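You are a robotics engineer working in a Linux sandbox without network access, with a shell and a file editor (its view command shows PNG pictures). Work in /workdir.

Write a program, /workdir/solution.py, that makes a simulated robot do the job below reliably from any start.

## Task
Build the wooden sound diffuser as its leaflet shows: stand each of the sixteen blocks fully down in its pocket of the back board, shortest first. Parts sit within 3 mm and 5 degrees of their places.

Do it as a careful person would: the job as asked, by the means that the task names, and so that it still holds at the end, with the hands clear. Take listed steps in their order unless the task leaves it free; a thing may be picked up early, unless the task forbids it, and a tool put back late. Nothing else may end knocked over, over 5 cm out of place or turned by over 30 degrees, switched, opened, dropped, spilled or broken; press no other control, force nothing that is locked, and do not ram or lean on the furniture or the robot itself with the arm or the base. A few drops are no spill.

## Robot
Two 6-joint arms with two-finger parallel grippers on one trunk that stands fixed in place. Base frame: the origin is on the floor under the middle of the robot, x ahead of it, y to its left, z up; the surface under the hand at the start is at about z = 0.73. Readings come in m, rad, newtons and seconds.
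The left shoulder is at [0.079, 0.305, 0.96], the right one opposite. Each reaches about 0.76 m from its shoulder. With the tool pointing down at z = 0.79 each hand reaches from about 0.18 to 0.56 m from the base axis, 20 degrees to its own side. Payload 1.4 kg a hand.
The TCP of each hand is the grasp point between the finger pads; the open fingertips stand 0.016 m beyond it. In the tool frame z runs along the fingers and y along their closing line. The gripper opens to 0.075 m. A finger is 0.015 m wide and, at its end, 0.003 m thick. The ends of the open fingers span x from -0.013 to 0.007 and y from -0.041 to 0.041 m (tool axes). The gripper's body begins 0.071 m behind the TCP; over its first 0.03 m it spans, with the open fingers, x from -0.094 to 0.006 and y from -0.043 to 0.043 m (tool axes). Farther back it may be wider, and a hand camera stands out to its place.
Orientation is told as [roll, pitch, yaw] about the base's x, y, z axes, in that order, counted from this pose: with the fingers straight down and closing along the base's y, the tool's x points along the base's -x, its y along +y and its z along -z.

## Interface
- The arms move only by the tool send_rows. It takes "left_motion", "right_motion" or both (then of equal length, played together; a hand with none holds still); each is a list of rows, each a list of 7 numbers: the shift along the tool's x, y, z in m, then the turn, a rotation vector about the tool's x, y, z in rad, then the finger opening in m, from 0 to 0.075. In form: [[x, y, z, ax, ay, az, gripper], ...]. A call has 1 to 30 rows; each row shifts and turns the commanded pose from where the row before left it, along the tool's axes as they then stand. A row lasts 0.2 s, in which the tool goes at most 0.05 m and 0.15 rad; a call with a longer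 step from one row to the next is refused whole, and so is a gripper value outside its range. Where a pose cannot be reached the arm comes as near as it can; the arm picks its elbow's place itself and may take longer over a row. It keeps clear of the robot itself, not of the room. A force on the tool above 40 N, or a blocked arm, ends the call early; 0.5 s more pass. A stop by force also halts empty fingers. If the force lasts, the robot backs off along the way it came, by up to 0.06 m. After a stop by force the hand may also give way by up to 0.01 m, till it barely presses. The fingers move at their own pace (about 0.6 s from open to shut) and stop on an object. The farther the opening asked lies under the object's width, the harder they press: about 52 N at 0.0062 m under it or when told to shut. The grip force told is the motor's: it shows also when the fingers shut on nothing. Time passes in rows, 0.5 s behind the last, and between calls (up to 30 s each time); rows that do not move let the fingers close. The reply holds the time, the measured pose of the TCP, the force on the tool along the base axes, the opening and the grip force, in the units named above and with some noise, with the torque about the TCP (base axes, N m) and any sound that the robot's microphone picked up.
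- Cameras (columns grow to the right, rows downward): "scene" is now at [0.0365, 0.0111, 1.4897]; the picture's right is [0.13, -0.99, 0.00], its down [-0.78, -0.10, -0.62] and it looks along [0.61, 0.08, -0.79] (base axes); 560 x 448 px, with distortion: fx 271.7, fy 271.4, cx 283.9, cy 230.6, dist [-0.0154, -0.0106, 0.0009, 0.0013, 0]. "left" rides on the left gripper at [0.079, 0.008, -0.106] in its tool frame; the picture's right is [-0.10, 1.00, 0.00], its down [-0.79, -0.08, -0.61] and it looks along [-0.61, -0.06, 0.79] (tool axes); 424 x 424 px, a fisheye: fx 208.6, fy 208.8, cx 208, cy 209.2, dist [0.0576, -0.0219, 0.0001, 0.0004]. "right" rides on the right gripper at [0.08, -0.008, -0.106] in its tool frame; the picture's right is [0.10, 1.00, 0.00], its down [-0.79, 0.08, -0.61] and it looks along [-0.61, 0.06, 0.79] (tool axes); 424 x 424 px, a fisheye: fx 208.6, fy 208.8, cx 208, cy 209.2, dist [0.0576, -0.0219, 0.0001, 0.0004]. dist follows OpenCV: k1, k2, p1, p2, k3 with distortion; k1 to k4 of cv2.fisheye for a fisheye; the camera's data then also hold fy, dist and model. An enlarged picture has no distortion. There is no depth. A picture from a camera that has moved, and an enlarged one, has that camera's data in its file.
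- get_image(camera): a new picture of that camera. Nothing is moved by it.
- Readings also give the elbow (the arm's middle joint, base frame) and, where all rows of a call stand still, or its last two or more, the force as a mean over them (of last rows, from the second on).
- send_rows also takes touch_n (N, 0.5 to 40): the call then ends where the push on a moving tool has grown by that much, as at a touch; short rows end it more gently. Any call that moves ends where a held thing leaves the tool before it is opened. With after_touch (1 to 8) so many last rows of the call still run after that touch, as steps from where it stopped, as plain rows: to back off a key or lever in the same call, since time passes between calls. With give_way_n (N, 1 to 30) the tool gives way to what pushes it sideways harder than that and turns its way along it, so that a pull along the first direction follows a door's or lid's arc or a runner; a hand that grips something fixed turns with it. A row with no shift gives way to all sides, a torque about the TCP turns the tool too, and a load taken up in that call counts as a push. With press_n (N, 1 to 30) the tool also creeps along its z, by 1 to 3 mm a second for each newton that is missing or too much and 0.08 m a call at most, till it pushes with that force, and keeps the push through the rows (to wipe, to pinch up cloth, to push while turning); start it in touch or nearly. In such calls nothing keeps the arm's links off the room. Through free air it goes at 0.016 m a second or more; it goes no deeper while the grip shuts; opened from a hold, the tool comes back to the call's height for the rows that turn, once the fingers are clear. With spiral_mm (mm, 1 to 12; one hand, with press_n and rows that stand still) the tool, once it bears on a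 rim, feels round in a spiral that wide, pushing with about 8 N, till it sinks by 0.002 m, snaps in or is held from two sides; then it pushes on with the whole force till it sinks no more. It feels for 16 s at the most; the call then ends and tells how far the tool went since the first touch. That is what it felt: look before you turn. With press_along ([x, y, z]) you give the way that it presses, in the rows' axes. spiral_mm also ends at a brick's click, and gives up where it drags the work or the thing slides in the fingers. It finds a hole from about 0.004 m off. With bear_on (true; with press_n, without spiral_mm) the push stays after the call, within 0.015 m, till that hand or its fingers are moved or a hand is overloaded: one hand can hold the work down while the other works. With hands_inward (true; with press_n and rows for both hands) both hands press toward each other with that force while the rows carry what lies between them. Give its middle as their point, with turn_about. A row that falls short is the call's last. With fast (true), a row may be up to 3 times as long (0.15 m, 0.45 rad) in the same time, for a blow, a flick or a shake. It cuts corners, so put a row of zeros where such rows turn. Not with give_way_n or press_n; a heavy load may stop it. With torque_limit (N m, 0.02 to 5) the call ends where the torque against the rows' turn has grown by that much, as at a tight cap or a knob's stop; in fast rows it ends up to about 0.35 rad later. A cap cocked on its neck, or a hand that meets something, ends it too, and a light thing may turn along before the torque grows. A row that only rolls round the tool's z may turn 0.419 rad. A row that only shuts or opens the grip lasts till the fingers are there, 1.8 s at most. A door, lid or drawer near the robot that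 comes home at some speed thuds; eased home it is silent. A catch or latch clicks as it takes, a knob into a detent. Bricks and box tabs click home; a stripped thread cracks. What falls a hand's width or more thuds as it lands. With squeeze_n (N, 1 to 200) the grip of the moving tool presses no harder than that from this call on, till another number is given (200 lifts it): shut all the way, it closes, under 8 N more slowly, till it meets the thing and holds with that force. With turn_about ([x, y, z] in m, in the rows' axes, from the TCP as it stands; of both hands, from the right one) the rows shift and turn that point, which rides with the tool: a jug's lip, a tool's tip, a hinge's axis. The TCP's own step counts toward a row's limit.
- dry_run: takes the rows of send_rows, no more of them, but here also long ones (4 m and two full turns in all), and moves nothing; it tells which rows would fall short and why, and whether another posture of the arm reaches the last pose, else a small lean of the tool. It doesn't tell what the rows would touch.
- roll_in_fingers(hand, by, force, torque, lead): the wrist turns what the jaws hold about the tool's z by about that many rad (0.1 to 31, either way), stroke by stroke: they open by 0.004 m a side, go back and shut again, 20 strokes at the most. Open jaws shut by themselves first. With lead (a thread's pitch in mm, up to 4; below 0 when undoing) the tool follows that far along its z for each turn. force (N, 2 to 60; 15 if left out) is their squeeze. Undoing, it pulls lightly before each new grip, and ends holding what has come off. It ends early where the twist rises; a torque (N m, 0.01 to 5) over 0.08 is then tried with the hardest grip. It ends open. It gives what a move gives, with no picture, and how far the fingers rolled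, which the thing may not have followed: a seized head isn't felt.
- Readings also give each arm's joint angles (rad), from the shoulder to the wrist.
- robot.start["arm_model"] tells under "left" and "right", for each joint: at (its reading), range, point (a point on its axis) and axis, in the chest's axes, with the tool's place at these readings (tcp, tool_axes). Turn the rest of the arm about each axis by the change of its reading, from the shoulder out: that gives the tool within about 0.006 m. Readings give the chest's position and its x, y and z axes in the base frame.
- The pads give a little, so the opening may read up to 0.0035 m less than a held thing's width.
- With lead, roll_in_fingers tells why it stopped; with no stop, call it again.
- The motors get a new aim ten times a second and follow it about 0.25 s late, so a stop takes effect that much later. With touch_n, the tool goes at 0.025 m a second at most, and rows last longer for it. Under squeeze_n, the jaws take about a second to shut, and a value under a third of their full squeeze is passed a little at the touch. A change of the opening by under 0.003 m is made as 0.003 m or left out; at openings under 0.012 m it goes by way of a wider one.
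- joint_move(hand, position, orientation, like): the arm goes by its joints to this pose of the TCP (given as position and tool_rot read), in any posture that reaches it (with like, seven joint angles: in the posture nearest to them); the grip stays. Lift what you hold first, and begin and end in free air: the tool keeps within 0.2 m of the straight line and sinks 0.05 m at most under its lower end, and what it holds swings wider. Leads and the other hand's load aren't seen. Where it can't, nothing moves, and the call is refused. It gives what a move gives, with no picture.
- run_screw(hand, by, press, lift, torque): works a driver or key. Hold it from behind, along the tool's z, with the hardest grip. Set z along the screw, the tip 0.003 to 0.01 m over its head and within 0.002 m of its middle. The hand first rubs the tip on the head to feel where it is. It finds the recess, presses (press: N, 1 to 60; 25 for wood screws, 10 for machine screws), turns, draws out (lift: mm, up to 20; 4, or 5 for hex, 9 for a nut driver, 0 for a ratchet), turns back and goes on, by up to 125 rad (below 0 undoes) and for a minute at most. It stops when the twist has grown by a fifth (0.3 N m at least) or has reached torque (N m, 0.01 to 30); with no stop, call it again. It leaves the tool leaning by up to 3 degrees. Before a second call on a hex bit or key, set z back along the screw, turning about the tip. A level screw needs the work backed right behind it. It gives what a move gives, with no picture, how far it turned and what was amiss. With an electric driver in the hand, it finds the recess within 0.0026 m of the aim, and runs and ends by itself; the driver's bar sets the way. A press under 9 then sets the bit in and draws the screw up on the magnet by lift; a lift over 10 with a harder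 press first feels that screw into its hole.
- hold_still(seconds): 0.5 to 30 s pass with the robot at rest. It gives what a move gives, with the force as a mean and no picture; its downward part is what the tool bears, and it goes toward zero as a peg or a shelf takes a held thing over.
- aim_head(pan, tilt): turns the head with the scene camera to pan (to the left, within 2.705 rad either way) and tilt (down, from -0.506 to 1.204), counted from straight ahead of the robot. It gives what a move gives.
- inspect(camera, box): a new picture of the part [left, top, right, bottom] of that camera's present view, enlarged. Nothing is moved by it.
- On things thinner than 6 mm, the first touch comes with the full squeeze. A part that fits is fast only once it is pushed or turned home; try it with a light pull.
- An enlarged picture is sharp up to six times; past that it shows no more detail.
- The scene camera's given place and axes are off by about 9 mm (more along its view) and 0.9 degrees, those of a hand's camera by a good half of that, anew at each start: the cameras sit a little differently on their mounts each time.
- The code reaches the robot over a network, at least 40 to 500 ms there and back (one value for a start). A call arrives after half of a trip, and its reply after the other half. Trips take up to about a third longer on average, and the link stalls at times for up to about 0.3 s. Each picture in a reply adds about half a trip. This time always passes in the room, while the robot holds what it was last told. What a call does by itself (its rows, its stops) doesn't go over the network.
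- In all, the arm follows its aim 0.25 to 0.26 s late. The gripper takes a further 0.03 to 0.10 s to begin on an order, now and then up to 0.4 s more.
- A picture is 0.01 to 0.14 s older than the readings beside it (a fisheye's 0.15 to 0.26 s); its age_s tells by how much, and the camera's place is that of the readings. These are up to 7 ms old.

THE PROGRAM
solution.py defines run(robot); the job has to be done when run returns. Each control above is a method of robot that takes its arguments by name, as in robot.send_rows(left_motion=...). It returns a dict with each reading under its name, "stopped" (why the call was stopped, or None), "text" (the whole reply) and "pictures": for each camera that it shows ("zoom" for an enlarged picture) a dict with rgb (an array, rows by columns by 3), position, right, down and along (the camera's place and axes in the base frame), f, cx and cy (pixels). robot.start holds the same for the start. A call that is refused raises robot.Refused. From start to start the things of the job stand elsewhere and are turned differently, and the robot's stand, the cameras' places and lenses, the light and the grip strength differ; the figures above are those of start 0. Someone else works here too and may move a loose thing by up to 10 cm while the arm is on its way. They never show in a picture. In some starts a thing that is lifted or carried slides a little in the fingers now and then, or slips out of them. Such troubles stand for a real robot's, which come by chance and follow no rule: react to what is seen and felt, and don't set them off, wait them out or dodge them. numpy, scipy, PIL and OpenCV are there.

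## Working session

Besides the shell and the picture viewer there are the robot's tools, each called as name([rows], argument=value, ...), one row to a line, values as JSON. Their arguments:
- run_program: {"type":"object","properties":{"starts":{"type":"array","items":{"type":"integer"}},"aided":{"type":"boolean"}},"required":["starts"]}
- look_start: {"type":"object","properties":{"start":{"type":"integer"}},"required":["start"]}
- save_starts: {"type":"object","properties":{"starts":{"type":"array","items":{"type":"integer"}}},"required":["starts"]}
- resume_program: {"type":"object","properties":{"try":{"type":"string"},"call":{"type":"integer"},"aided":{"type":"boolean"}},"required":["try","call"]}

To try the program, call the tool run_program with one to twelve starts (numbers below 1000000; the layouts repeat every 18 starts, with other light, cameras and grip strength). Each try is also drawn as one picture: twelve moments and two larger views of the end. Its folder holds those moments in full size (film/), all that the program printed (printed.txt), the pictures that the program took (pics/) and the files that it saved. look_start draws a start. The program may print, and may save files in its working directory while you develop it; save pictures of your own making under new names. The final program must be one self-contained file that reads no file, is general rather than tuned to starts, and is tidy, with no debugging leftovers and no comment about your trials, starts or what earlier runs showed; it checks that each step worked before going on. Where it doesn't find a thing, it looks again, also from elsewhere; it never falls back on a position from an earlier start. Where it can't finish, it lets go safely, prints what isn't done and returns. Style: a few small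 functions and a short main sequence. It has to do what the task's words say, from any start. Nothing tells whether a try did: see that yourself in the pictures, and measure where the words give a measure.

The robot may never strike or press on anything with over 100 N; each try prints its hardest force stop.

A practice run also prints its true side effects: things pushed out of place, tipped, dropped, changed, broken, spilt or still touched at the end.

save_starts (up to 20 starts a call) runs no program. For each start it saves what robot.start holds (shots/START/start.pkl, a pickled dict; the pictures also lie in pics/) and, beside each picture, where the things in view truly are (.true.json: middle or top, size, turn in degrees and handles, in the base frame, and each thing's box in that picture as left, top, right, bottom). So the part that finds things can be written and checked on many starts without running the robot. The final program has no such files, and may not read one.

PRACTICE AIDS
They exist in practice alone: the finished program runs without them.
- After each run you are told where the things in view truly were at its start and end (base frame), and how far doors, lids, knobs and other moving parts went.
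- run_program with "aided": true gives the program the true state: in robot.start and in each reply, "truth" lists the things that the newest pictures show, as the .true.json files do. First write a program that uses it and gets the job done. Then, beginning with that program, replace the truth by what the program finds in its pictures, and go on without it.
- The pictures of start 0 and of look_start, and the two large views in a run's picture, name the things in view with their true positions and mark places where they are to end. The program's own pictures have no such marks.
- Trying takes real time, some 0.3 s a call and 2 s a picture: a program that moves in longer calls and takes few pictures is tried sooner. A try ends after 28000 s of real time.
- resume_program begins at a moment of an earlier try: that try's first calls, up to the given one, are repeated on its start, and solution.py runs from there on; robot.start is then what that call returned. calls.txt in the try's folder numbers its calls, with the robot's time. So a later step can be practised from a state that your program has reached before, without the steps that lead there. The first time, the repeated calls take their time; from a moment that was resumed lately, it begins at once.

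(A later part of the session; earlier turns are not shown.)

run_program(starts=[630,631,632,633,634,635,636,637,638,643,645,647])

```text
start 630: the program ran to its end; ended at 1058 s after 693 calls; force stops 0; side effects: none; picture: runs/046_start630/film.png
truly, at the start (base frame, m): pale diffuser block middle [0.551, -0.213, 0.745], turned 97.0 degrees; pale diffuser block middle [0.586, -0.146, 0.745], turned -133.0 degrees; pale diffuser block middle [0.306, 0.13, 0.745], turned -100.0 degrees; pale diffuser block middle [0.592, -0.324, 0.745], turned 144.0 degrees; orange diffuser block middle [0.592, 0.196, 0.755], turned 45.0 degrees; orange diffuser block middle [0.454, -0.336, 0.755], turned 69.0 degrees; orange diffuser block middle [0.293, -0.2, 0.755], turned 63.0 degrees; orange diffuser block middle [0.327, 0.224, 0.755], turned -81.0 degrees; teal diffuser block middle [0.488, 0.133, 0.765], turned -56.0 degrees; teal diffuser block middle [0.46, -0.266, 0.765], turned -25.0 degrees; teal diffuser block middle [0.319, -0.296, 0.765], turned 146.0 degrees; teal diffuser block middle [0.494, 0.214, 0.765], turned 100.0 degrees; dark diffuser block middle [0.376, -0.213, 0.775], turned -95.0 degrees; dark diffuser block middle [0.562, 0.122, 0.775], turned -144.0 degrees; dark diffuser block middle [0.378, 0.118, 0.775], turned 22.0 degrees; dark diffuser block middle [0.574, 0.005, 0.775], turned -111.0 degrees
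truly, at the end (base frame, m): pale diffuser block middle [0.353, -0.07, 0.76], turned 0.0 degrees; pale diffuser block middle [0.398, -0.025, 0.76], turned 180.0 degrees; pale diffuser block middle [0.442, 0.02, 0.76], turned -90.0 degrees; pale diffuser block middle [0.488, -0.114, 0.76], turned 90.0 degrees; orange diffuser block middle [0.398, -0.07, 0.77], turned -90.0 degrees; orange diffuser block middle [0.442, -0.114, 0.77], turned 1.0 degrees; orange diffuser block middle [0.488, -0.024, 0.77], turned 0.0 degrees; orange diffuser block middle [0.353, 0.02, 0.77], turned -90.0 degrees; teal diffuser block middle [0.398, 0.02, 0.78], turned 0.0 degrees; teal diffuser block middle [0.487, -0.069, 0.78], turned 0.0 degrees; teal diffuser block middle [0.443, -0.025, 0.78], turned 90.0 degrees; teal diffuser block middle [0.353, -0.114, 0.78], turned 89.0 degrees; dark diffuser block middle [0.398, -0.114, 0.79], turned -90.0 degrees; dark diffuser block middle [0.353, -0.025, 0.79], turned 179.0 degrees; dark diffuser block middle [0.443, -0.069, 0.79], turned 0.0 degrees; dark diffuser block middle [0.488, 0.02, 0.79], turned -90.0 degrees
Trying anew: stopped in row 7 (left hand): the held thing left the tool; the commanded pose is now the measured one.
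All sixteen blocks are in their pockets.

start 631: the program ran to its end; ended at 956 s after 589 calls; force stops 0; side effects: none; picture: runs/046_start631/film.png
truly, at the start (base frame, m): pale diffuser block middle [0.568, -0.334, 0.745], turned 166.0 degrees; pale diffuser block middle [0.431, 0.109, 0.745], turned -92.0 degrees; pale diffuser block middle [0.412, 0.19, 0.745], turned 89.0 degrees; pale diffuser block middle [0.594, -0.21, 0.745], turned -98.0 degrees; orange diffuser block middle [0.592, 0.147, 0.755], turned -146.0 degrees; orange diffuser block middle [0.304, -0.29, 0.755], turned -137.0 degrees; orange diffuser block middle [0.519, -0.205, 0.755], turned 3.0 degrees; orange diffuser block middle [0.588, 0.033, 0.755], turned -59.0 degrees; teal diffuser block middle [0.456, -0.235, 0.765], turned -161.0 degrees; teal diffuser block middle [0.379, -0.21, 0.765], turned 20.0 degrees; teal diffuser block middle [0.293, -0.212, 0.765], turned -73.0 degrees; teal diffuser block middle [0.302, 0.122, 0.765], turned 1.0 degrees; dark diffuser block middle [0.422, -0.32, 0.775], turned 14.0 degrees; dark diffuser block middle [0.362, 0.126, 0.775], turned 78.0 degrees; dark diffuser block middle [0.493, 0.133, 0.775], turned 8.0 degrees; dark diffuser block middle [0.567, -0.086, 0.775], turned -100.0 degrees
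truly, at the end (base frame, m): pale diffuser block middle [0.398, -0.025, 0.76], turned 90.0 degrees; pale diffuser block middle [0.443, 0.02, 0.76], turned -90.0 degrees; pale diffuser block middle [0.353, -0.07, 0.76], turned -90.0 degrees; pale diffuser block middle [0.487, -0.114, 0.76], turned -90.0 degrees; orange diffuser block middle [0.353, 0.02, 0.77], turned 91.0 degrees; orange diffuser block middle [0.442, -0.114, 0.77], turned -90.0 degrees; orange diffuser block middle [0.398, -0.069, 0.77], turned 90.0 degrees; orange diffuser block middle [0.488, -0.024, 0.77], turned -90.0 degrees; teal diffuser block middle [0.443, -0.025, 0.78], turned 179.0 degrees; teal diffuser block middle [0.353, -0.114, 0.78], turned 0.0 degrees; teal diffuser block middle [0.398, 0.02, 0.78], turned 1.0 degrees; teal diffuser block middle [0.487, -0.069, 0.78], turned -1.0 degrees; dark diffuser block middle [0.443, -0.069, 0.79], turned 0.0 degrees; dark diffuser block middle [0.353, -0.025, 0.79], turned 0.0 degrees; dark diffuser block middle [0.488, 0.02, 0.79], turned 0.0 degrees; dark diffuser block middle [0.398, -0.114, 0.79], turned -90.0 degrees
Trying anew: the block turns between the fingers.
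All sixteen blocks are in their pockets.

start 632: the program ran to its end; ended at 850 s after 524 calls; force stops 0; side effects: none; picture: runs/046_start632/film.png
truly, at the start (base frame, m): pale diffuser block middle [0.576, -0.211, 0.745], turned 51.0 degrees; pale diffuser block middle [0.398, 0.113, 0.745], turned 101.0 degrees; pale diffuser block middle [0.587, 0.103, 0.745], turned -160.0 degrees; pale diffuser block middle [0.59, -0.318, 0.745], turned -164.0 degrees; orange diffuser block middle [0.476, 0.185, 0.755], turned -71.0 degrees; orange diffuser block middle [0.462, -0.213, 0.755], turned 164.0 degrees; orange diffuser block middle [0.326, -0.32, 0.755], turned 143.0 degrees; orange diffuser block middle [0.373, 0.205, 0.755], turned 32.0 degrees; teal diffuser block middle [0.581, 0.0, 0.765], turned 51.0 degrees; teal diffuser block middle [0.378, -0.228, 0.765], turned 175.0 degrees; teal diffuser block middle [0.298, -0.247, 0.765], turned -53.0 degrees; teal diffuser block middle [0.503, 0.112, 0.765], turned 3.0 degrees; dark diffuser block middle [0.429, -0.311, 0.775], turned -15.0 degrees; dark diffuser block middle [0.275, 0.12, 0.775], turned -173.0 degrees; dark diffuser block middle [0.266, 0.194, 0.775], turned 179.0 degrees; dark diffuser block middle [0.585, -0.085, 0.775], turned -91.0 degrees
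truly, at the end (base frame, m): pale diffuser block middle [0.488, -0.114, 0.76], turned 0.0 degrees; pale diffuser block middle [0.398, -0.024, 0.76], turned 89.0 degrees; pale diffuser block middle [0.443, 0.02, 0.76], turned -180.0 degrees; pale diffuser block middle [0.353, -0.07, 0.76], turned 0.0 degrees; orange diffuser block middle [0.487, -0.025, 0.77], turned 0.0 degrees; orange diffuser block middle [0.398, -0.069, 0.77], turned -90.0 degrees; orange diffuser block middle [0.443, -0.114, 0.77], turned -179.0 degrees; orange diffuser block middle [0.353, 0.02, 0.77], turned 0.0 degrees; teal diffuser block middle [0.443, -0.025, 0.78], turned 0.0 degrees; teal diffuser block middle [0.488, -0.069, 0.78], turned -90.0 degrees; teal diffuser block middle [0.353, -0.114, 0.78], turned -90.0 degrees; teal diffuser block middle [0.398, 0.02, 0.78], turned -1.0 degrees; dark diffuser block middle [0.442, -0.07, 0.79], turned -90.0 degrees; dark diffuser block middle [0.353, -0.025, 0.79], turned -180.0 degrees; dark diffuser block middle [0.488, 0.02, 0.79], turned -90.0 degrees; dark diffuser block middle [0.398, -0.114, 0.79], turned -90.0 degrees
All sixteen blocks are in their pockets.

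start 633: the program ran to its end; ended at 1100 s after 630 calls; force stops 0; side effects: none; picture: runs/046_start633/film.png
truly, at the start (base frame, m): pale diffuser block middle [0.314, -0.106, 0.745], turned -77.0 degrees; pale diffuser block middle [0.477, 0.15, 0.745], turned -114.0 degrees; pale diffuser block middle [0.387, 0.221, 0.745], turned -116.0 degrees; pale diffuser block middle [0.48, -0.207, 0.745], turned 136.0 degrees; orange diffuser block middle [0.541, 0.267, 0.755], turned 25.0 degrees; orange diffuser block middle [0.622, -0.17, 0.755], turned -32.0 degrees; orange diffuser block middle [0.619, -0.28, 0.755], turned -120.0 degrees; orange diffuser block middle [0.627, 0.041, 0.755], turned -95.0 degrees; teal diffuser block middle [0.544, 0.2, 0.765], turned -96.0 degrees; teal diffuser block middle [0.367, 0.143, 0.765], turned -180.0 degrees; teal diffuser block middle [0.345, -0.219, 0.765], turned -73.0 degrees; teal diffuser block middle [0.632, 0.101, 0.765], turned -1.0 degrees; dark diffuser block middle [0.553, -0.166, 0.775], turned -19.0 degrees; dark diffuser block middle [0.477, 0.222, 0.775], turned -90.0 degrees; dark diffuser block middle [0.615, 0.224, 0.775], turned 66.0 degrees; dark diffuser block middle [0.634, -0.034, 0.775], turned -83.0 degrees
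truly, at the end (base frame, m): pale diffuser block middle [0.403, -0.02, 0.76], turned -90.0 degrees; pale diffuser block middle [0.493, 0.07, 0.76], turned 0.0 degrees; pale diffuser block middle [0.448, 0.025, 0.76], turned -91.0 degrees; pale diffuser block middle [0.538, -0.064, 0.76], turned 90.0 degrees; orange diffuser block middle [0.403, 0.07, 0.77], turned 0.0 degrees; orange diffuser block middle [0.448, -0.019, 0.77], turned 90.0 degrees; orange diffuser block middle [0.493, -0.064, 0.77], turned -91.0 degrees; orange diffuser block middle [0.538, 0.025, 0.77], turned -90.0 degrees; teal diffuser block middle [0.403, -0.064, 0.78], turned -180.0 degrees; teal diffuser block middle [0.448, 0.07, 0.78], turned 180.0 degrees; teal diffuser block middle [0.493, 0.025, 0.78], turned 0.0 degrees; teal diffuser block middle [0.538, -0.019, 0.78], turned 0.0 degrees; dark diffuser block middle [0.448, -0.065, 0.79], turned 0.0 degrees; dark diffuser block middle [0.403, 0.025, 0.79], turned -180.0 degrees; dark diffuser block middle [0.538, 0.07, 0.79], turned 90.0 degrees; dark diffuser block middle [0.493, -0.019, 0.79], turned -90.0 degrees
Trying anew: stopped in row 7 (left hand): the held thing left the tool; the commanded pose is now the measured one.
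All sixteen blocks are in their pockets.

start 634: the program ran to its end; ended at 905 s after 587 calls; force stops 0; side effects: none; picture: runs/046_start634/film.png
truly, at the start (base frame, m): pale diffuser block middle [0.344, -0.193, 0.745], turned -12.0 degrees; pale diffuser block middle [0.474, 0.177, 0.745], turned 137.0 degrees; pale diffuser block middle [0.315, 0.114, 0.745], turned -38.0 degrees; pale diffuser block middle [0.476, -0.212, 0.745], turned -31.0 degrees; orange diffuser block middle [0.383, 0.12, 0.755], turned -91.0 degrees; orange diffuser block middle [0.182, -0.228, 0.755], turned -156.0 degrees; orange diffuser block middle [0.184, -0.373, 0.755], turned 0.0 degrees; orange diffuser block middle [0.488, 0.01, 0.755], turned -90.0 degrees; teal diffuser block middle [0.477, -0.085, 0.765], turned 156.0 degrees; teal diffuser block middle [0.504, -0.301, 0.765], turned 82.0 degrees; teal diffuser block middle [0.253, -0.207, 0.765], turned -138.0 degrees; teal diffuser block middle [0.477, 0.094, 0.765], turned 132.0 degrees; dark diffuser block middle [0.248, -0.331, 0.775], turned 111.0 degrees; dark diffuser block middle [0.387, 0.185, 0.775], turned -88.0 degrees; dark diffuser block middle [0.234, 0.143, 0.775], turned -19.0 degrees; dark diffuser block middle [0.411, -0.265, 0.775], turned -179.0 degrees
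truly, at the end (base frame, m): pale diffuser block middle [0.343, 0.02, 0.76], turned 0.0 degrees; pale diffuser block middle [0.253, -0.07, 0.76], turned 0.0 degrees; pale diffuser block middle [0.388, -0.114, 0.76], turned 180.0 degrees; pale diffuser block middle [0.298, -0.025, 0.76], turned 0.0 degrees; orange diffuser block middle [0.388, -0.025, 0.77], turned -91.0 degrees; orange diffuser block middle [0.343, -0.114, 0.77], turned -90.0 degrees; orange diffuser block middle [0.298, -0.07, 0.77], turned 89.0 degrees; orange diffuser block middle [0.253, 0.02, 0.77], turned -90.0 degrees; teal diffuser block middle [0.343, -0.025, 0.78], turned -179.0 degrees; teal diffuser block middle [0.388, -0.069, 0.78], turned 90.0 degrees; teal diffuser block middle [0.253, -0.115, 0.78], turned 90.0 degrees; teal diffuser block middle [0.298, 0.02, 0.78], turned -180.0 degrees; dark diffuser block middle [0.298, -0.114, 0.79], turned 90.0 degrees; dark diffuser block middle [0.387, 0.02, 0.79], turned -90.0 degrees; dark diffuser block middle [0.253, -0.025, 0.79], turned -90.0 degrees; dark diffuser block middle [0.343, -0.07, 0.79], turned -90.0 degrees
All sixteen blocks are in their pockets.

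start 635: the program ran to its end; ended at 945 s after 610 calls; force stops 0; side effects: none; picture: runs/046_start635/film.png
truly, at the start (base frame, m): pale diffuser block middle [0.508, -0.295, 0.745], turned -60.0 degrees; pale diffuser block middle [0.574, 0.223, 0.745], turned 75.0 degrees; pale diffuser block middle [0.358, 0.205, 0.745], turned -104.0 degrees; pale diffuser block middle [0.597, -0.168, 0.745], turned -97.0 degrees; orange diffuser block middle [0.566, 0.002, 0.755], turned 174.0 degrees; orange diffuser block middle [0.292, -0.37, 0.755], turned -105.0 degrees; orange diffuser block middle [0.3, -0.217, 0.755], turned -162.0 degrees; orange diffuser block middle [0.589, -0.238, 0.755], turned -112.0 degrees; teal diffuser block middle [0.487, 0.113, 0.765], turned -81.0 degrees; teal diffuser block middle [0.404, -0.32, 0.765], turned -71.0 degrees; teal diffuser block middle [0.292, -0.299, 0.765], turned 32.0 degrees; teal diffuser block middle [0.588, 0.097, 0.765], turned 132.0 degrees; dark diffuser block middle [0.432, -0.233, 0.775], turned -106.0 degrees; dark diffuser block middle [0.452, 0.209, 0.775], turned -87.0 degrees; dark diffuser block middle [0.286, 0.117, 0.775], turned 84.0 degrees; dark diffuser block middle [0.589, -0.081, 0.775], turned -122.0 degrees
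truly, at the end (base frame, m): pale diffuser block middle [0.353, -0.069, 0.76], turned 0.0 degrees; pale diffuser block middle [0.442, 0.02, 0.76], turned 90.0 degrees; pale diffuser block middle [0.398, -0.024, 0.76], turned 180.0 degrees; pale diffuser block middle [0.488, -0.114, 0.76], turned 180.0 degrees; orange diffuser block middle [0.488, -0.025, 0.77], turned 180.0 degrees; orange diffuser block middle [0.398, -0.069, 0.77], turned -90.0 degrees; orange diffuser block middle [0.442, -0.114, 0.77], turned -89.0 degrees; orange diffuser block middle [0.353, 0.02, 0.77], turned 0.0 degrees; teal diffuser block middle [0.397, 0.02, 0.78], turned -90.0 degrees; teal diffuser block middle [0.488, -0.069, 0.78], turned 0.0 degrees; teal diffuser block middle [0.353, -0.114, 0.78], turned 0.0 degrees; teal diffuser block middle [0.443, -0.025, 0.78], turned 90.0 degrees; dark diffuser block middle [0.443, -0.069, 0.79], turned -91.0 degrees; dark diffuser block middle [0.353, -0.025, 0.79], turned 180.0 degrees; dark diffuser block middle [0.398, -0.114, 0.79], turned -1.0 degrees; dark diffuser block middle [0.488, 0.02, 0.79], turned -179.0 degrees
Trying anew: the block turns between the fingers.
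All sixteen blocks are in their pockets.

start 636: the program ran to its end; ended at 1047 s after 534 calls; force stops 0; side effects: none; picture: runs/046_start636/film.png
truly, at the start (base frame, m): pale diffuser block middle [0.45, -0.273, 0.745], turned -147.0 degrees; pale diffuser block middle [0.469, 0.2, 0.745], turned -80.0 degrees; pale diffuser block middle [0.283, 0.118, 0.745], turned 66.0 degrees; pale diffuser block middle [0.372, -0.305, 0.745], turned -65.0 degrees; orange diffuser block middle [0.307, 0.186, 0.755], turned 5.0 degrees; orange diffuser block middle [0.358, -0.208, 0.755], turned -90.0 degrees; orange diffuser block middle [0.241, -0.206, 0.755], turned 5.0 degrees; orange diffuser block middle [0.501, 0.12, 0.755], turned -126.0 degrees; teal diffuser block middle [0.537, 0.203, 0.765], turned 98.0 degrees; teal diffuser block middle [0.226, -0.295, 0.765], turned -60.0 degrees; teal diffuser block middle [0.297, -0.277, 0.765], turned 112.0 degrees; teal diffuser block middle [0.52, 0.002, 0.765], turned 22.0 degrees; dark diffuser block middle [0.465, -0.193, 0.775], turned 111.0 degrees; dark diffuser block middle [0.378, 0.193, 0.775], turned 26.0 degrees; dark diffuser block middle [0.428, 0.129, 0.775], turned 171.0 degrees; dark diffuser block middle [0.529, -0.275, 0.775], turned 56.0 degrees
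truly, at the end (base frame, m): pale diffuser block middle [0.303, -0.069, 0.76], turned -90.0 degrees; pale diffuser block middle [0.438, -0.115, 0.76], turned -90.0 degrees; pale diffuser block middle [0.348, -0.025, 0.76], turned 90.0 degrees; pale diffuser block middle [0.393, 0.02, 0.76], turned 0.0 degrees; orange diffuser block middle [0.348, -0.07, 0.77], turned -90.0 degrees; orange diffuser block middle [0.303, 0.02, 0.77], turned 0.0 degrees; orange diffuser block middle [0.392, -0.114, 0.77], turned 90.0 degrees; orange diffuser block middle [0.437, -0.025, 0.77], turned -90.0 degrees; teal diffuser block middle [0.303, -0.114, 0.78], turned 0.0 degrees; teal diffuser block middle [0.347, 0.02, 0.78], turned -90.0 degrees; teal diffuser block middle [0.438, -0.069, 0.78], turned -180.0 degrees; teal diffuser block middle [0.392, -0.025, 0.78], turned 0.0 degrees; dark diffuser block middle [0.348, -0.114, 0.79], turned 90.0 degrees; dark diffuser block middle [0.437, 0.02, 0.79], turned 0.0 degrees; dark diffuser block middle [0.303, -0.025, 0.79], turned 90.0 degrees; dark diffuser block middle [0.392, -0.069, 0.79], turned 90.0 degrees
All sixteen blocks are in their pockets.

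start 637: the program ran to its end; ended at 1201 s after 612 calls; force stops 0; side effects: none; picture: runs/046_start637/film.png
truly, at the start (base frame, m): pale diffuser block middle [0.578, -0.244, 0.745], turned 151.0 degrees; pale diffuser block middle [0.437, 0.209, 0.745], turned -83.0 degrees; pale diffuser block middle [0.357, 0.22, 0.745], turned -162.0 degrees; pale diffuser block middle [0.659, -0.318, 0.745], turned 123.0 degrees; orange diffuser block middle [0.521, 0.202, 0.755], turned -74.0 degrees; orange diffuser block middle [0.471, -0.327, 0.755], turned -179.0 degrees; orange diffuser block middle [0.274, -0.352, 0.755], turned -114.0 degrees; orange diffuser block middle [0.435, 0.101, 0.755], turned -108.0 degrees; teal diffuser block middle [0.5, 0.113, 0.765], turned -87.0 degrees; teal diffuser block middle [0.482, -0.246, 0.765], turned 165.0 degrees; teal diffuser block middle [0.298, -0.23, 0.765], turned -140.0 degrees; teal diffuser block middle [0.585, 0.096, 0.765], turned 176.0 degrees; dark diffuser block middle [0.392, -0.211, 0.775], turned -177.0 degrees; dark diffuser block middle [0.599, 0.172, 0.775], turned -9.0 degrees; dark diffuser block middle [0.338, 0.147, 0.775], turned 55.0 degrees; dark diffuser block middle [0.575, -0.012, 0.775], turned 6.0 degrees
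truly, at the end (base frame, m): pale diffuser block middle [0.488, -0.114, 0.76], turned 180.0 degrees; pale diffuser block middle [0.398, -0.024, 0.76], turned -90.0 degrees; pale diffuser block middle [0.443, 0.02, 0.76], turned -90.0 degrees; pale diffuser block middle [0.353, -0.069, 0.76], turned 0.0 degrees; orange diffuser block middle [0.353, 0.02, 0.77], turned -90.0 degrees; orange diffuser block middle [0.488, -0.025, 0.77], turned -90.0 degrees; orange diffuser block middle [0.442, -0.114, 0.77], turned 180.0 degrees; orange diffuser block middle [0.398, -0.069, 0.77], turned 180.0 degrees; teal diffuser block middle [0.353, -0.115, 0.78], turned 179.0 degrees; teal diffuser block middle [0.443, -0.025, 0.78], turned 179.0 degrees; teal diffuser block middle [0.488, -0.07, 0.78], turned -89.0 degrees; teal diffuser block middle [0.398, 0.02, 0.78], turned 180.0 degrees; dark diffuser block middle [0.443, -0.069, 0.79], turned 180.0 degrees; dark diffuser block middle [0.488, 0.02, 0.79], turned 0.0 degrees; dark diffuser block middle [0.353, -0.025, 0.79], turned 0.0 degrees; dark diffuser block middle [0.398, -0.115, 0.79], turned 0.0 degrees
Trying anew: stopped in row 7 (left hand): the held thing left the tool; the commanded pose is now the measured one.
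All sixteen blocks are in their pockets.

start 638: the program ran to its end; ended at 960 s after 617 calls; force stops 0; side effects: none; picture: runs/046_start638/film.png
truly, at the start (base frame, m): pale diffuser block middle [0.585, 0.03, 0.745], turned -11.0 degrees; pale diffuser block middle [0.43, 0.215, 0.745], turned -21.0 degrees; pale diffuser block middle [0.331, 0.118, 0.745], turned -131.0 degrees; pale diffuser block middle [0.577, -0.273, 0.745], turned -105.0 degrees; orange diffuser block middle [0.496, 0.128, 0.755], turned -55.0 degrees; orange diffuser block middle [0.591, -0.133, 0.755], turned -3.0 degrees; orange diffuser block middle [0.322, -0.205, 0.755], turned 178.0 degrees; orange diffuser block middle [0.564, -0.053, 0.755], turned -1.0 degrees; teal diffuser block middle [0.659, 0.221, 0.765], turned -128.0 degrees; teal diffuser block middle [0.29, -0.368, 0.765], turned 36.0 degrees; teal diffuser block middle [0.306, -0.299, 0.765], turned 113.0 degrees; teal diffuser block middle [0.602, 0.093, 0.765], turned -90.0 degrees; dark diffuser block middle [0.504, -0.269, 0.775], turned -141.0 degrees; dark diffuser block middle [0.405, 0.152, 0.775], turned -92.0 degrees; dark diffuser block middle [0.342, 0.201, 0.775], turned -13.0 degrees; dark diffuser block middle [0.596, 0.152, 0.775], turned -98.0 degrees
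truly, at the end (base frame, m): pale diffuser block middle [0.488, -0.114, 0.76], turned -90.0 degrees; pale diffuser block middle [0.353, -0.07, 0.76], turned 180.0 degrees; pale diffuser block middle [0.398, -0.025, 0.76], turned -91.0 degrees; pale diffuser block middle [0.443, 0.02, 0.76], turned -91.0 degrees; orange diffuser block middle [0.353, 0.02, 0.77], turned 0.0 degrees; orange diffuser block middle [0.398, -0.069, 0.77], turned 0.0 degrees; orange diffuser block middle [0.443, -0.114, 0.77], turned 90.0 degrees; orange diffuser block middle [0.488, -0.025, 0.77], turned 0.0 degrees; teal diffuser block middle [0.353, -0.115, 0.78], turned -180.0 degrees; teal diffuser block middle [0.398, 0.02, 0.78], turned 90.0 degrees; teal diffuser block middle [0.488, -0.069, 0.78], turned -90.0 degrees; teal diffuser block middle [0.443, -0.025, 0.78], turned -180.0 degrees; dark diffuser block middle [0.397, -0.115, 0.79], turned -180.0 degrees; dark diffuser block middle [0.353, -0.025, 0.79], turned -180.0 degrees; dark diffuser block middle [0.443, -0.069, 0.79], turned -91.0 degrees; dark diffuser block middle [0.487, 0.02, 0.79], turned -90.0 degrees
All sixteen blocks are in their pockets.

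start 643: the program ran to its end; ended at 1009 s after 649 calls; force stops 0; side effects: none; picture: runs/046_start643/film.png
truly, at the start (base frame, m): pale diffuser block middle [0.306, -0.293, 0.745], turned 172.0 degrees; pale diffuser block middle [0.424, 0.131, 0.745], turned -91.0 degrees; pale diffuser block middle [0.361, 0.184, 0.745], turned 167.0 degrees; pale diffuser block middle [0.591, 0.17, 0.745], turned -163.0 degrees; orange diffuser block middle [0.522, 0.156, 0.755], turned -29.0 degrees; orange diffuser block middle [0.61, -0.336, 0.755], turned -90.0 degrees; orange diffuser block middle [0.505, -0.304, 0.755], turned -14.0 degrees; orange diffuser block middle [0.592, -0.007, 0.755], turned -90.0 degrees; teal diffuser block middle [0.432, 0.199, 0.765], turned 21.0 degrees; teal diffuser block middle [0.585, -0.075, 0.765], turned 164.0 degrees; teal diffuser block middle [0.562, -0.161, 0.765], turned -102.0 degrees; teal diffuser block middle [0.586, 0.083, 0.765], turned -66.0 degrees; dark diffuser block middle [0.377, -0.207, 0.775], turned 116.0 degrees; dark diffuser block middle [0.287, 0.118, 0.775], turned 155.0 degrees; dark diffuser block middle [0.356, 0.113, 0.775], turned -86.0 degrees; dark diffuser block middle [0.491, -0.209, 0.775], turned -91.0 degrees
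truly, at the end (base frame, m): pale diffuser block middle [0.488, -0.114, 0.76], turned 90.0 degrees; pale diffuser block middle [0.442, 0.02, 0.76], turned -90.0 degrees; pale diffuser block middle [0.353, -0.07, 0.76], turned -1.0 degrees; pale diffuser block middle [0.398, -0.025, 0.76], turned -90.0 degrees; orange diffuser block middle [0.353, 0.02, 0.77], turned 0.0 degrees; orange diffuser block middle [0.398, -0.069, 0.77], turned -90.0 degrees; orange diffuser block middle [0.443, -0.114, 0.77], turned -90.0 degrees; orange diffuser block middle [0.488, -0.025, 0.77], turned -90.0 degrees; teal diffuser block middle [0.353, -0.115, 0.78], turned 180.0 degrees; teal diffuser block middle [0.443, -0.025, 0.78], turned -180.0 degrees; teal diffuser block middle [0.487, -0.07, 0.78], turned -89.0 degrees; teal diffuser block middle [0.398, 0.02, 0.78], turned -90.0 degrees; dark diffuser block middle [0.443, -0.069, 0.79], turned 91.0 degrees; dark diffuser block middle [0.353, -0.025, 0.79], turned 90.0 degrees; dark diffuser block middle [0.487, 0.02, 0.79], turned -90.0 degrees; dark diffuser block middle [0.398, -0.115, 0.79], turned -90.0 degrees
Trying anew: the block is no longer where it was.
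All sixteen blocks are in their pockets.

start 645: the program ran to its end; ended at 964 s after 594 calls; force stops 0; side effects: none; picture: runs/046_start645/film.png
truly, at the start (base frame, m): pale diffuser block middle [0.352, -0.144, 0.745], turned -82.0 degrees; pale diffuser block middle [0.359, 0.25, 0.745], turned -34.0 degrees; pale diffuser block middle [0.284, 0.226, 0.745], turned 117.0 degrees; pale diffuser block middle [0.233, -0.171, 0.745], turned 3.0 degrees; orange diffuser block middle [0.49, 0.244, 0.755], turned 33.0 degrees; orange diffuser block middle [0.386, -0.233, 0.755], turned 136.0 degrees; orange diffuser block middle [0.189, -0.258, 0.755], turned -10.0 degrees; orange diffuser block middle [0.473, 0.004, 0.755], turned 140.0 degrees; teal diffuser block middle [0.412, 0.169, 0.765], turned -30.0 degrees; teal diffuser block middle [0.491, -0.108, 0.765], turned 155.0 degrees; teal diffuser block middle [0.29, -0.227, 0.765], turned 87.0 degrees; teal diffuser block middle [0.491, 0.126, 0.765], turned 155.0 degrees; dark diffuser block middle [0.48, -0.188, 0.775], turned 49.0 degrees; dark diffuser block middle [0.333, 0.156, 0.775], turned 133.0 degrees; dark diffuser block middle [0.197, 0.182, 0.775], turned -25.0 degrees; dark diffuser block middle [0.482, -0.276, 0.775], turned 142.0 degrees
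truly, at the end (base frame, m): pale diffuser block middle [0.253, -0.02, 0.76], turned -90.0 degrees; pale diffuser block middle [0.387, -0.064, 0.76], turned -90.0 degrees; pale diffuser block middle [0.342, 0.07, 0.76], turned 90.0 degrees; pale diffuser block middle [0.298, 0.026, 0.76], turned 0.0 degrees; orange diffuser block middle [0.253, 0.07, 0.77], turned 0.0 degrees; orange diffuser block middle [0.342, -0.064, 0.77], turned -180.0 degrees; orange diffuser block middle [0.297, -0.019, 0.77], turned 90.0 degrees; orange diffuser block middle [0.387, 0.026, 0.77], turned -179.0 degrees; teal diffuser block middle [0.297, 0.07, 0.78], turned 0.0 degrees; teal diffuser block middle [0.342, 0.026, 0.78], turned 90.0 degrees; teal diffuser block middle [0.388, -0.019, 0.78], turned 90.0 degrees; teal diffuser block middle [0.253, -0.064, 0.78], turned 90.0 degrees; dark diffuser block middle [0.298, -0.064, 0.79], turned 1.0 degrees; dark diffuser block middle [0.387, 0.07, 0.79], turned 180.0 degrees; dark diffuser block middle [0.253, 0.026, 0.79], turned 0.0 degrees; dark diffuser block middle [0.342, -0.02, 0.79], turned -180.0 degrees
Trying anew: the block is no longer where it was.
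All sixteen blocks are in their pockets.

start 647: the program ran to its end; ended at 991 s after 620 calls; force stops 0; side effects: none; picture: runs/046_start647/film.png
truly, at the start (base frame, m): pale diffuser block middle [0.409, -0.206, 0.745], turned -84.0 degrees; pale diffuser block middle [0.329, 0.153, 0.745], turned -179.0 degrees; pale diffuser block middle [0.199, 0.214, 0.745], turned 0.0 degrees; pale diffuser block middle [0.49, -0.33, 0.745], turned 74.0 degrees; orange diffuser block middle [0.483, 0.036, 0.755], turned -155.0 degrees; orange diffuser block middle [0.255, -0.321, 0.755], turned 63.0 degrees; orange diffuser block middle [0.491, -0.26, 0.755], turned -137.0 degrees; orange diffuser block middle [0.493, 0.143, 0.755], turned 96.0 degrees; teal diffuser block middle [0.397, 0.13, 0.765], turned -98.0 degrees; teal diffuser block middle [0.356, -0.294, 0.765], turned 34.0 degrees; teal diffuser block middle [0.26, -0.235, 0.765], turned -5.0 degrees; teal diffuser block middle [0.456, 0.204, 0.765], turned -7.0 degrees; dark diffuser block middle [0.338, -0.216, 0.775], turned -96.0 degrees; dark diffuser block middle [0.483, -0.092, 0.775], turned 120.0 degrees; dark diffuser block middle [0.259, 0.134, 0.775], turned 170.0 degrees; dark diffuser block middle [0.483, -0.163, 0.775], turned -65.0 degrees
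truly, at the end (base frame, m): pale diffuser block middle [0.387, -0.114, 0.76], turned -91.0 degrees; pale diffuser block middle [0.343, 0.02, 0.76], turned 89.0 degrees; pale diffuser block middle [0.298, -0.025, 0.76], turned 0.0 degrees; pale diffuser block middle [0.253, -0.07, 0.76], turned 90.0 degrees; orange diffuser block middle [0.387, -0.025, 0.77], turned 179.0 degrees; orange diffuser block middle [0.253, 0.02, 0.77], turned 90.0 degrees; orange diffuser block middle [0.298, -0.07, 0.77], turned 0.0 degrees; orange diffuser block middle [0.343, -0.115, 0.77], turned 180.0 degrees; teal diffuser block middle [0.298, 0.02, 0.78], turned -90.0 degrees; teal diffuser block middle [0.343, -0.024, 0.78], turned -180.0 degrees; teal diffuser block middle [0.387, -0.07, 0.78], turned 90.0 degrees; teal diffuser block middle [0.253, -0.114, 0.78], turned -90.0 degrees; dark diffuser block middle [0.343, -0.07, 0.79], turned 0.0 degrees; dark diffuser block middle [0.387, 0.02, 0.79], turned 90.0 degrees; dark diffuser block middle [0.253, -0.025, 0.79], turned 90.0 degrees; dark diffuser block middle [0.298, -0.114, 0.79], turned 0.0 degrees
Trying anew: the block turns between the fingers.
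All sixteen blocks are in their pockets.
```

```bash
cd /workdir && grep -H "left the tool" runs/0[34]*/printed.txt | cut -c1-120; for s in 630 633 637; do echo == $s; grep -n -B3 -A1 "left the tool" runs/046_start$s/calls.txt | cut -c1-260; done; head -5 runs/046_start630/calls.txt | cut -c1-200; cat dev/tl.py
```

```text
runs/031_start130/printed.txt:Trying anew: stopped in row 4 (right hand): the held thing left the tool; the commanded po
runs/031_start166/printed.txt:Trying anew: stopped in row 4 (right hand): the held thing left the tool; the commanded po
runs/033_start171/printed.txt:Trying anew: stopped in row 10 (left hand): the held thing left the tool; the commanded po
runs/033_start187/printed.txt:Trying anew: stopped in row 7 (right hand): the held thing left the tool; the commanded po
runs/035_start400/printed.txt:Trying anew: stopped in row 7 (right hand): the held thing left the tool; the commanded po
runs/035_start408/printed.txt:Trying anew: stopped in row 9 (left hand): the held thing left the tool; the commanded pos
runs/038_start489/printed.txt:Trying anew: stopped in row 10 (left hand): the held thing left the tool; the commanded po
runs/038_start495/printed.txt:Trying anew: stopped in row 7 (right hand): the held thing left the tool; the commanded po
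runs/040_start546/printed.txt:Trying anew: stopped in row 7 (right hand): the held thing left the tool; the commanded po
runs/040_start548/printed.txt:Trying anew: stopped in row 18 (left hand): the held thing left the tool; the commanded po
runs/041_start553/printed.txt:Trying anew: stopped in row 15 (left hand): the held thing left the tool; the commanded po
runs/041_start556/printed.txt:Trying anew: stopped in row 8 (right hand): the held thing left the tool; the commanded po
runs/041_start590/printed.txt:Trying anew: stopped in row 7 (left hand): the held thing left the tool; the commanded pos
runs/045_start575/printed.txt:Trying anew: stopped in row 8 (right hand): the held thing left the tool; the commanded po
runs/046_start630/printed.txt:Trying anew: stopped in row 7 (left hand): the held thing left the tool; the commanded pos
runs/046_start633/printed.txt:Trying anew: stopped in row 7 (left hand): the held thing left the tool; the commanded pos
runs/046_start637/printed.txt:Trying anew: stopped in row 7 (left hand): the held thing left the tool; the commanded pos
== 630
== 633
== 637
1 2.0 s send_rows
2 5.0 s send_rows
3 6.2 s aim_head
4 6.3 s get_image
5 6.5 s inspect
import glob,json,sys
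run=sys.argv[1]; lo,hi=int(sys.argv[2]),int(sys.argv[3])
calls=[l.split() for l in open(f'/workdir/runs/{run}/calls.txt')]
fs=sorted(glob.glob(f'/workdir/runs/{run}/pics/*zoom.json'),key=lambda f:int(f.split('/')[-1].split('_')[0]))
ins=[c for c in calls if c[3]=='inspect']; last=None
for i,(f,c) in enumerate(zip(fs,ins),1):
    p=[round(x,2) for x in json.load(open(f))['position']]
    if lo<=i<=hi and p!=last: print(f'p{i} c{c[0]} {float(c[1]):.0f}s','H' if p[2]>1.3 else '%.2f,%.2f,%.2f'%tuple(p),end=' | ')
    last=p
```

View /workdir/runs/046_start637/film.png

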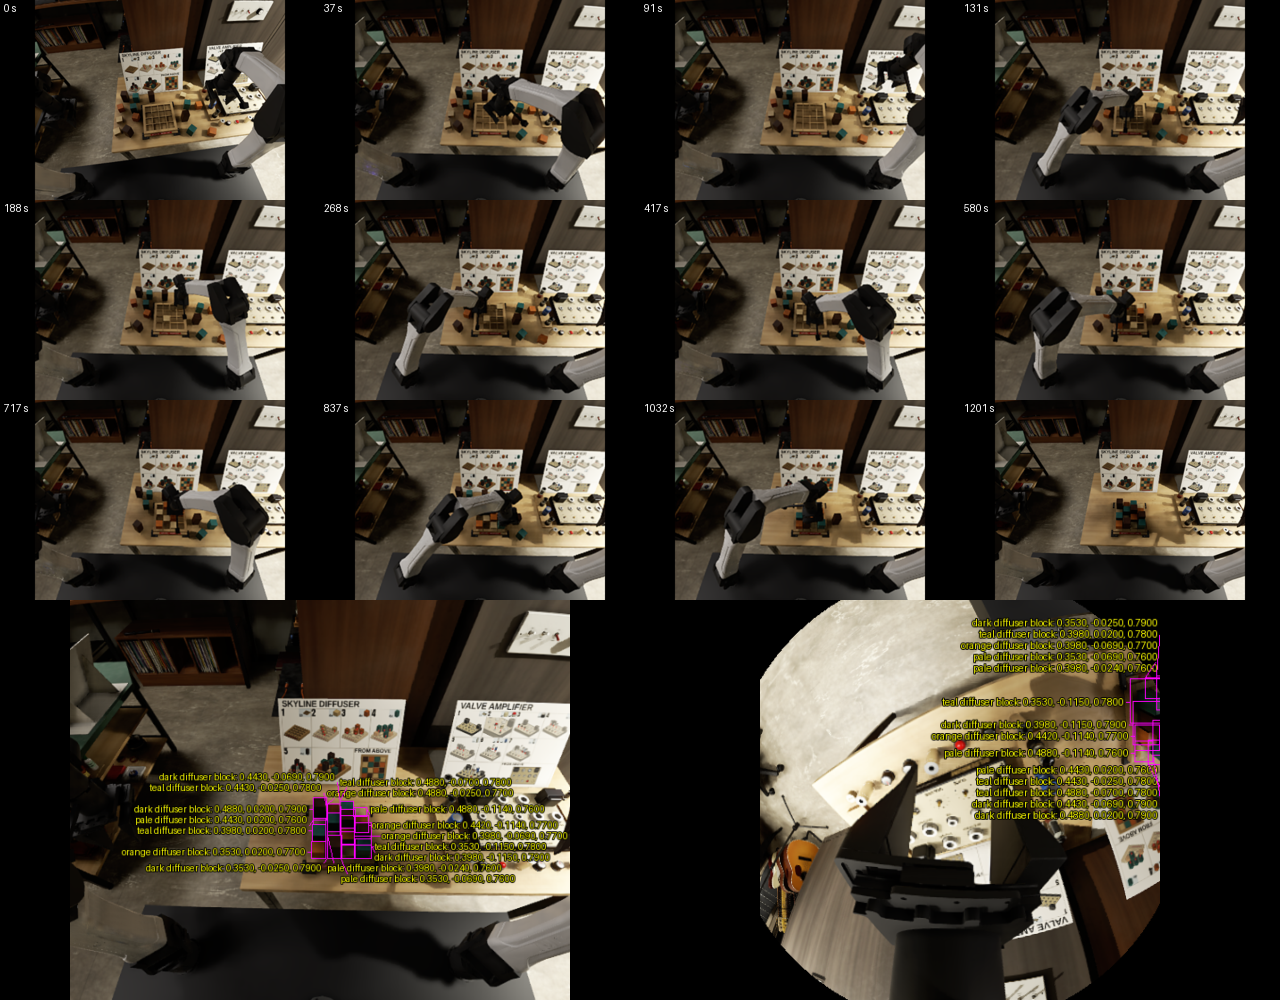

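```bash
cd /workdir; cmp solution.py dev/final_046.py && echo same; grep -n "#" solution.py | grep -v "^[0-9]*:# ---" | cut -c1-170; grep -n "open(\|imwrite\|imread\|pickle\|truth\|print(" solution.py
```

```text
same
355:DOUBTFUL, LIKELY, SURE = 0.42, 0.67, 0.8  # scores of a sighting
420:    score = edges * np.clip(colour / 0.75, 0.65, 1)  # glare can wash the colour out
538:    np.maximum.at(heights, cell_of(points), points[:, 2] + 0.005)  # glass reaches higher than it shows
549:        self.area = board[:2, 3, None] + (-0.4, 0.4)  # where blocks are sought
550:        self.field, self.sought = None, None  # where blocks may be set down; what was last sought in vain
551:        self.before, self.earlier = None, []  # the head's last picture with all blocks accounted for, and these
552:        self.wide, self.change = None, None  # the head's newest picture, and where it differs from that one
553:        self.counted, self.upset = False, False  # whether all blocks were accounted for once; whether a move failed
558:        self.ground, self.mapped = self.bare, False  # the same with other people's things; whether that is up to date
691:                   (-0.030, -0.053, 0.018), (-0.045, -0.080, 0.032), (-0.070, -0.097, 0.036)])  # z, back, thickness
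737:        self.source, self.failures = None, []  # where the held block was; tool poses at which something went wrong
829:        except self.robot.Refused:  # the hand is too near the robot's body
1367:CAUGHT = 0.0065  # a foot that has sunk so far is past the chamfers
1595:            print(f"Looking again: {mishap}.")
1615:            print(f"Trying anew: {mishap}.")
1622:        return print("Not done: the kit was not made out, so no block was moved.")
1625:    print("Not done: pockets still empty: " + ", ".join(empty) if empty else "All sixteen blocks are in their pockets.")
```

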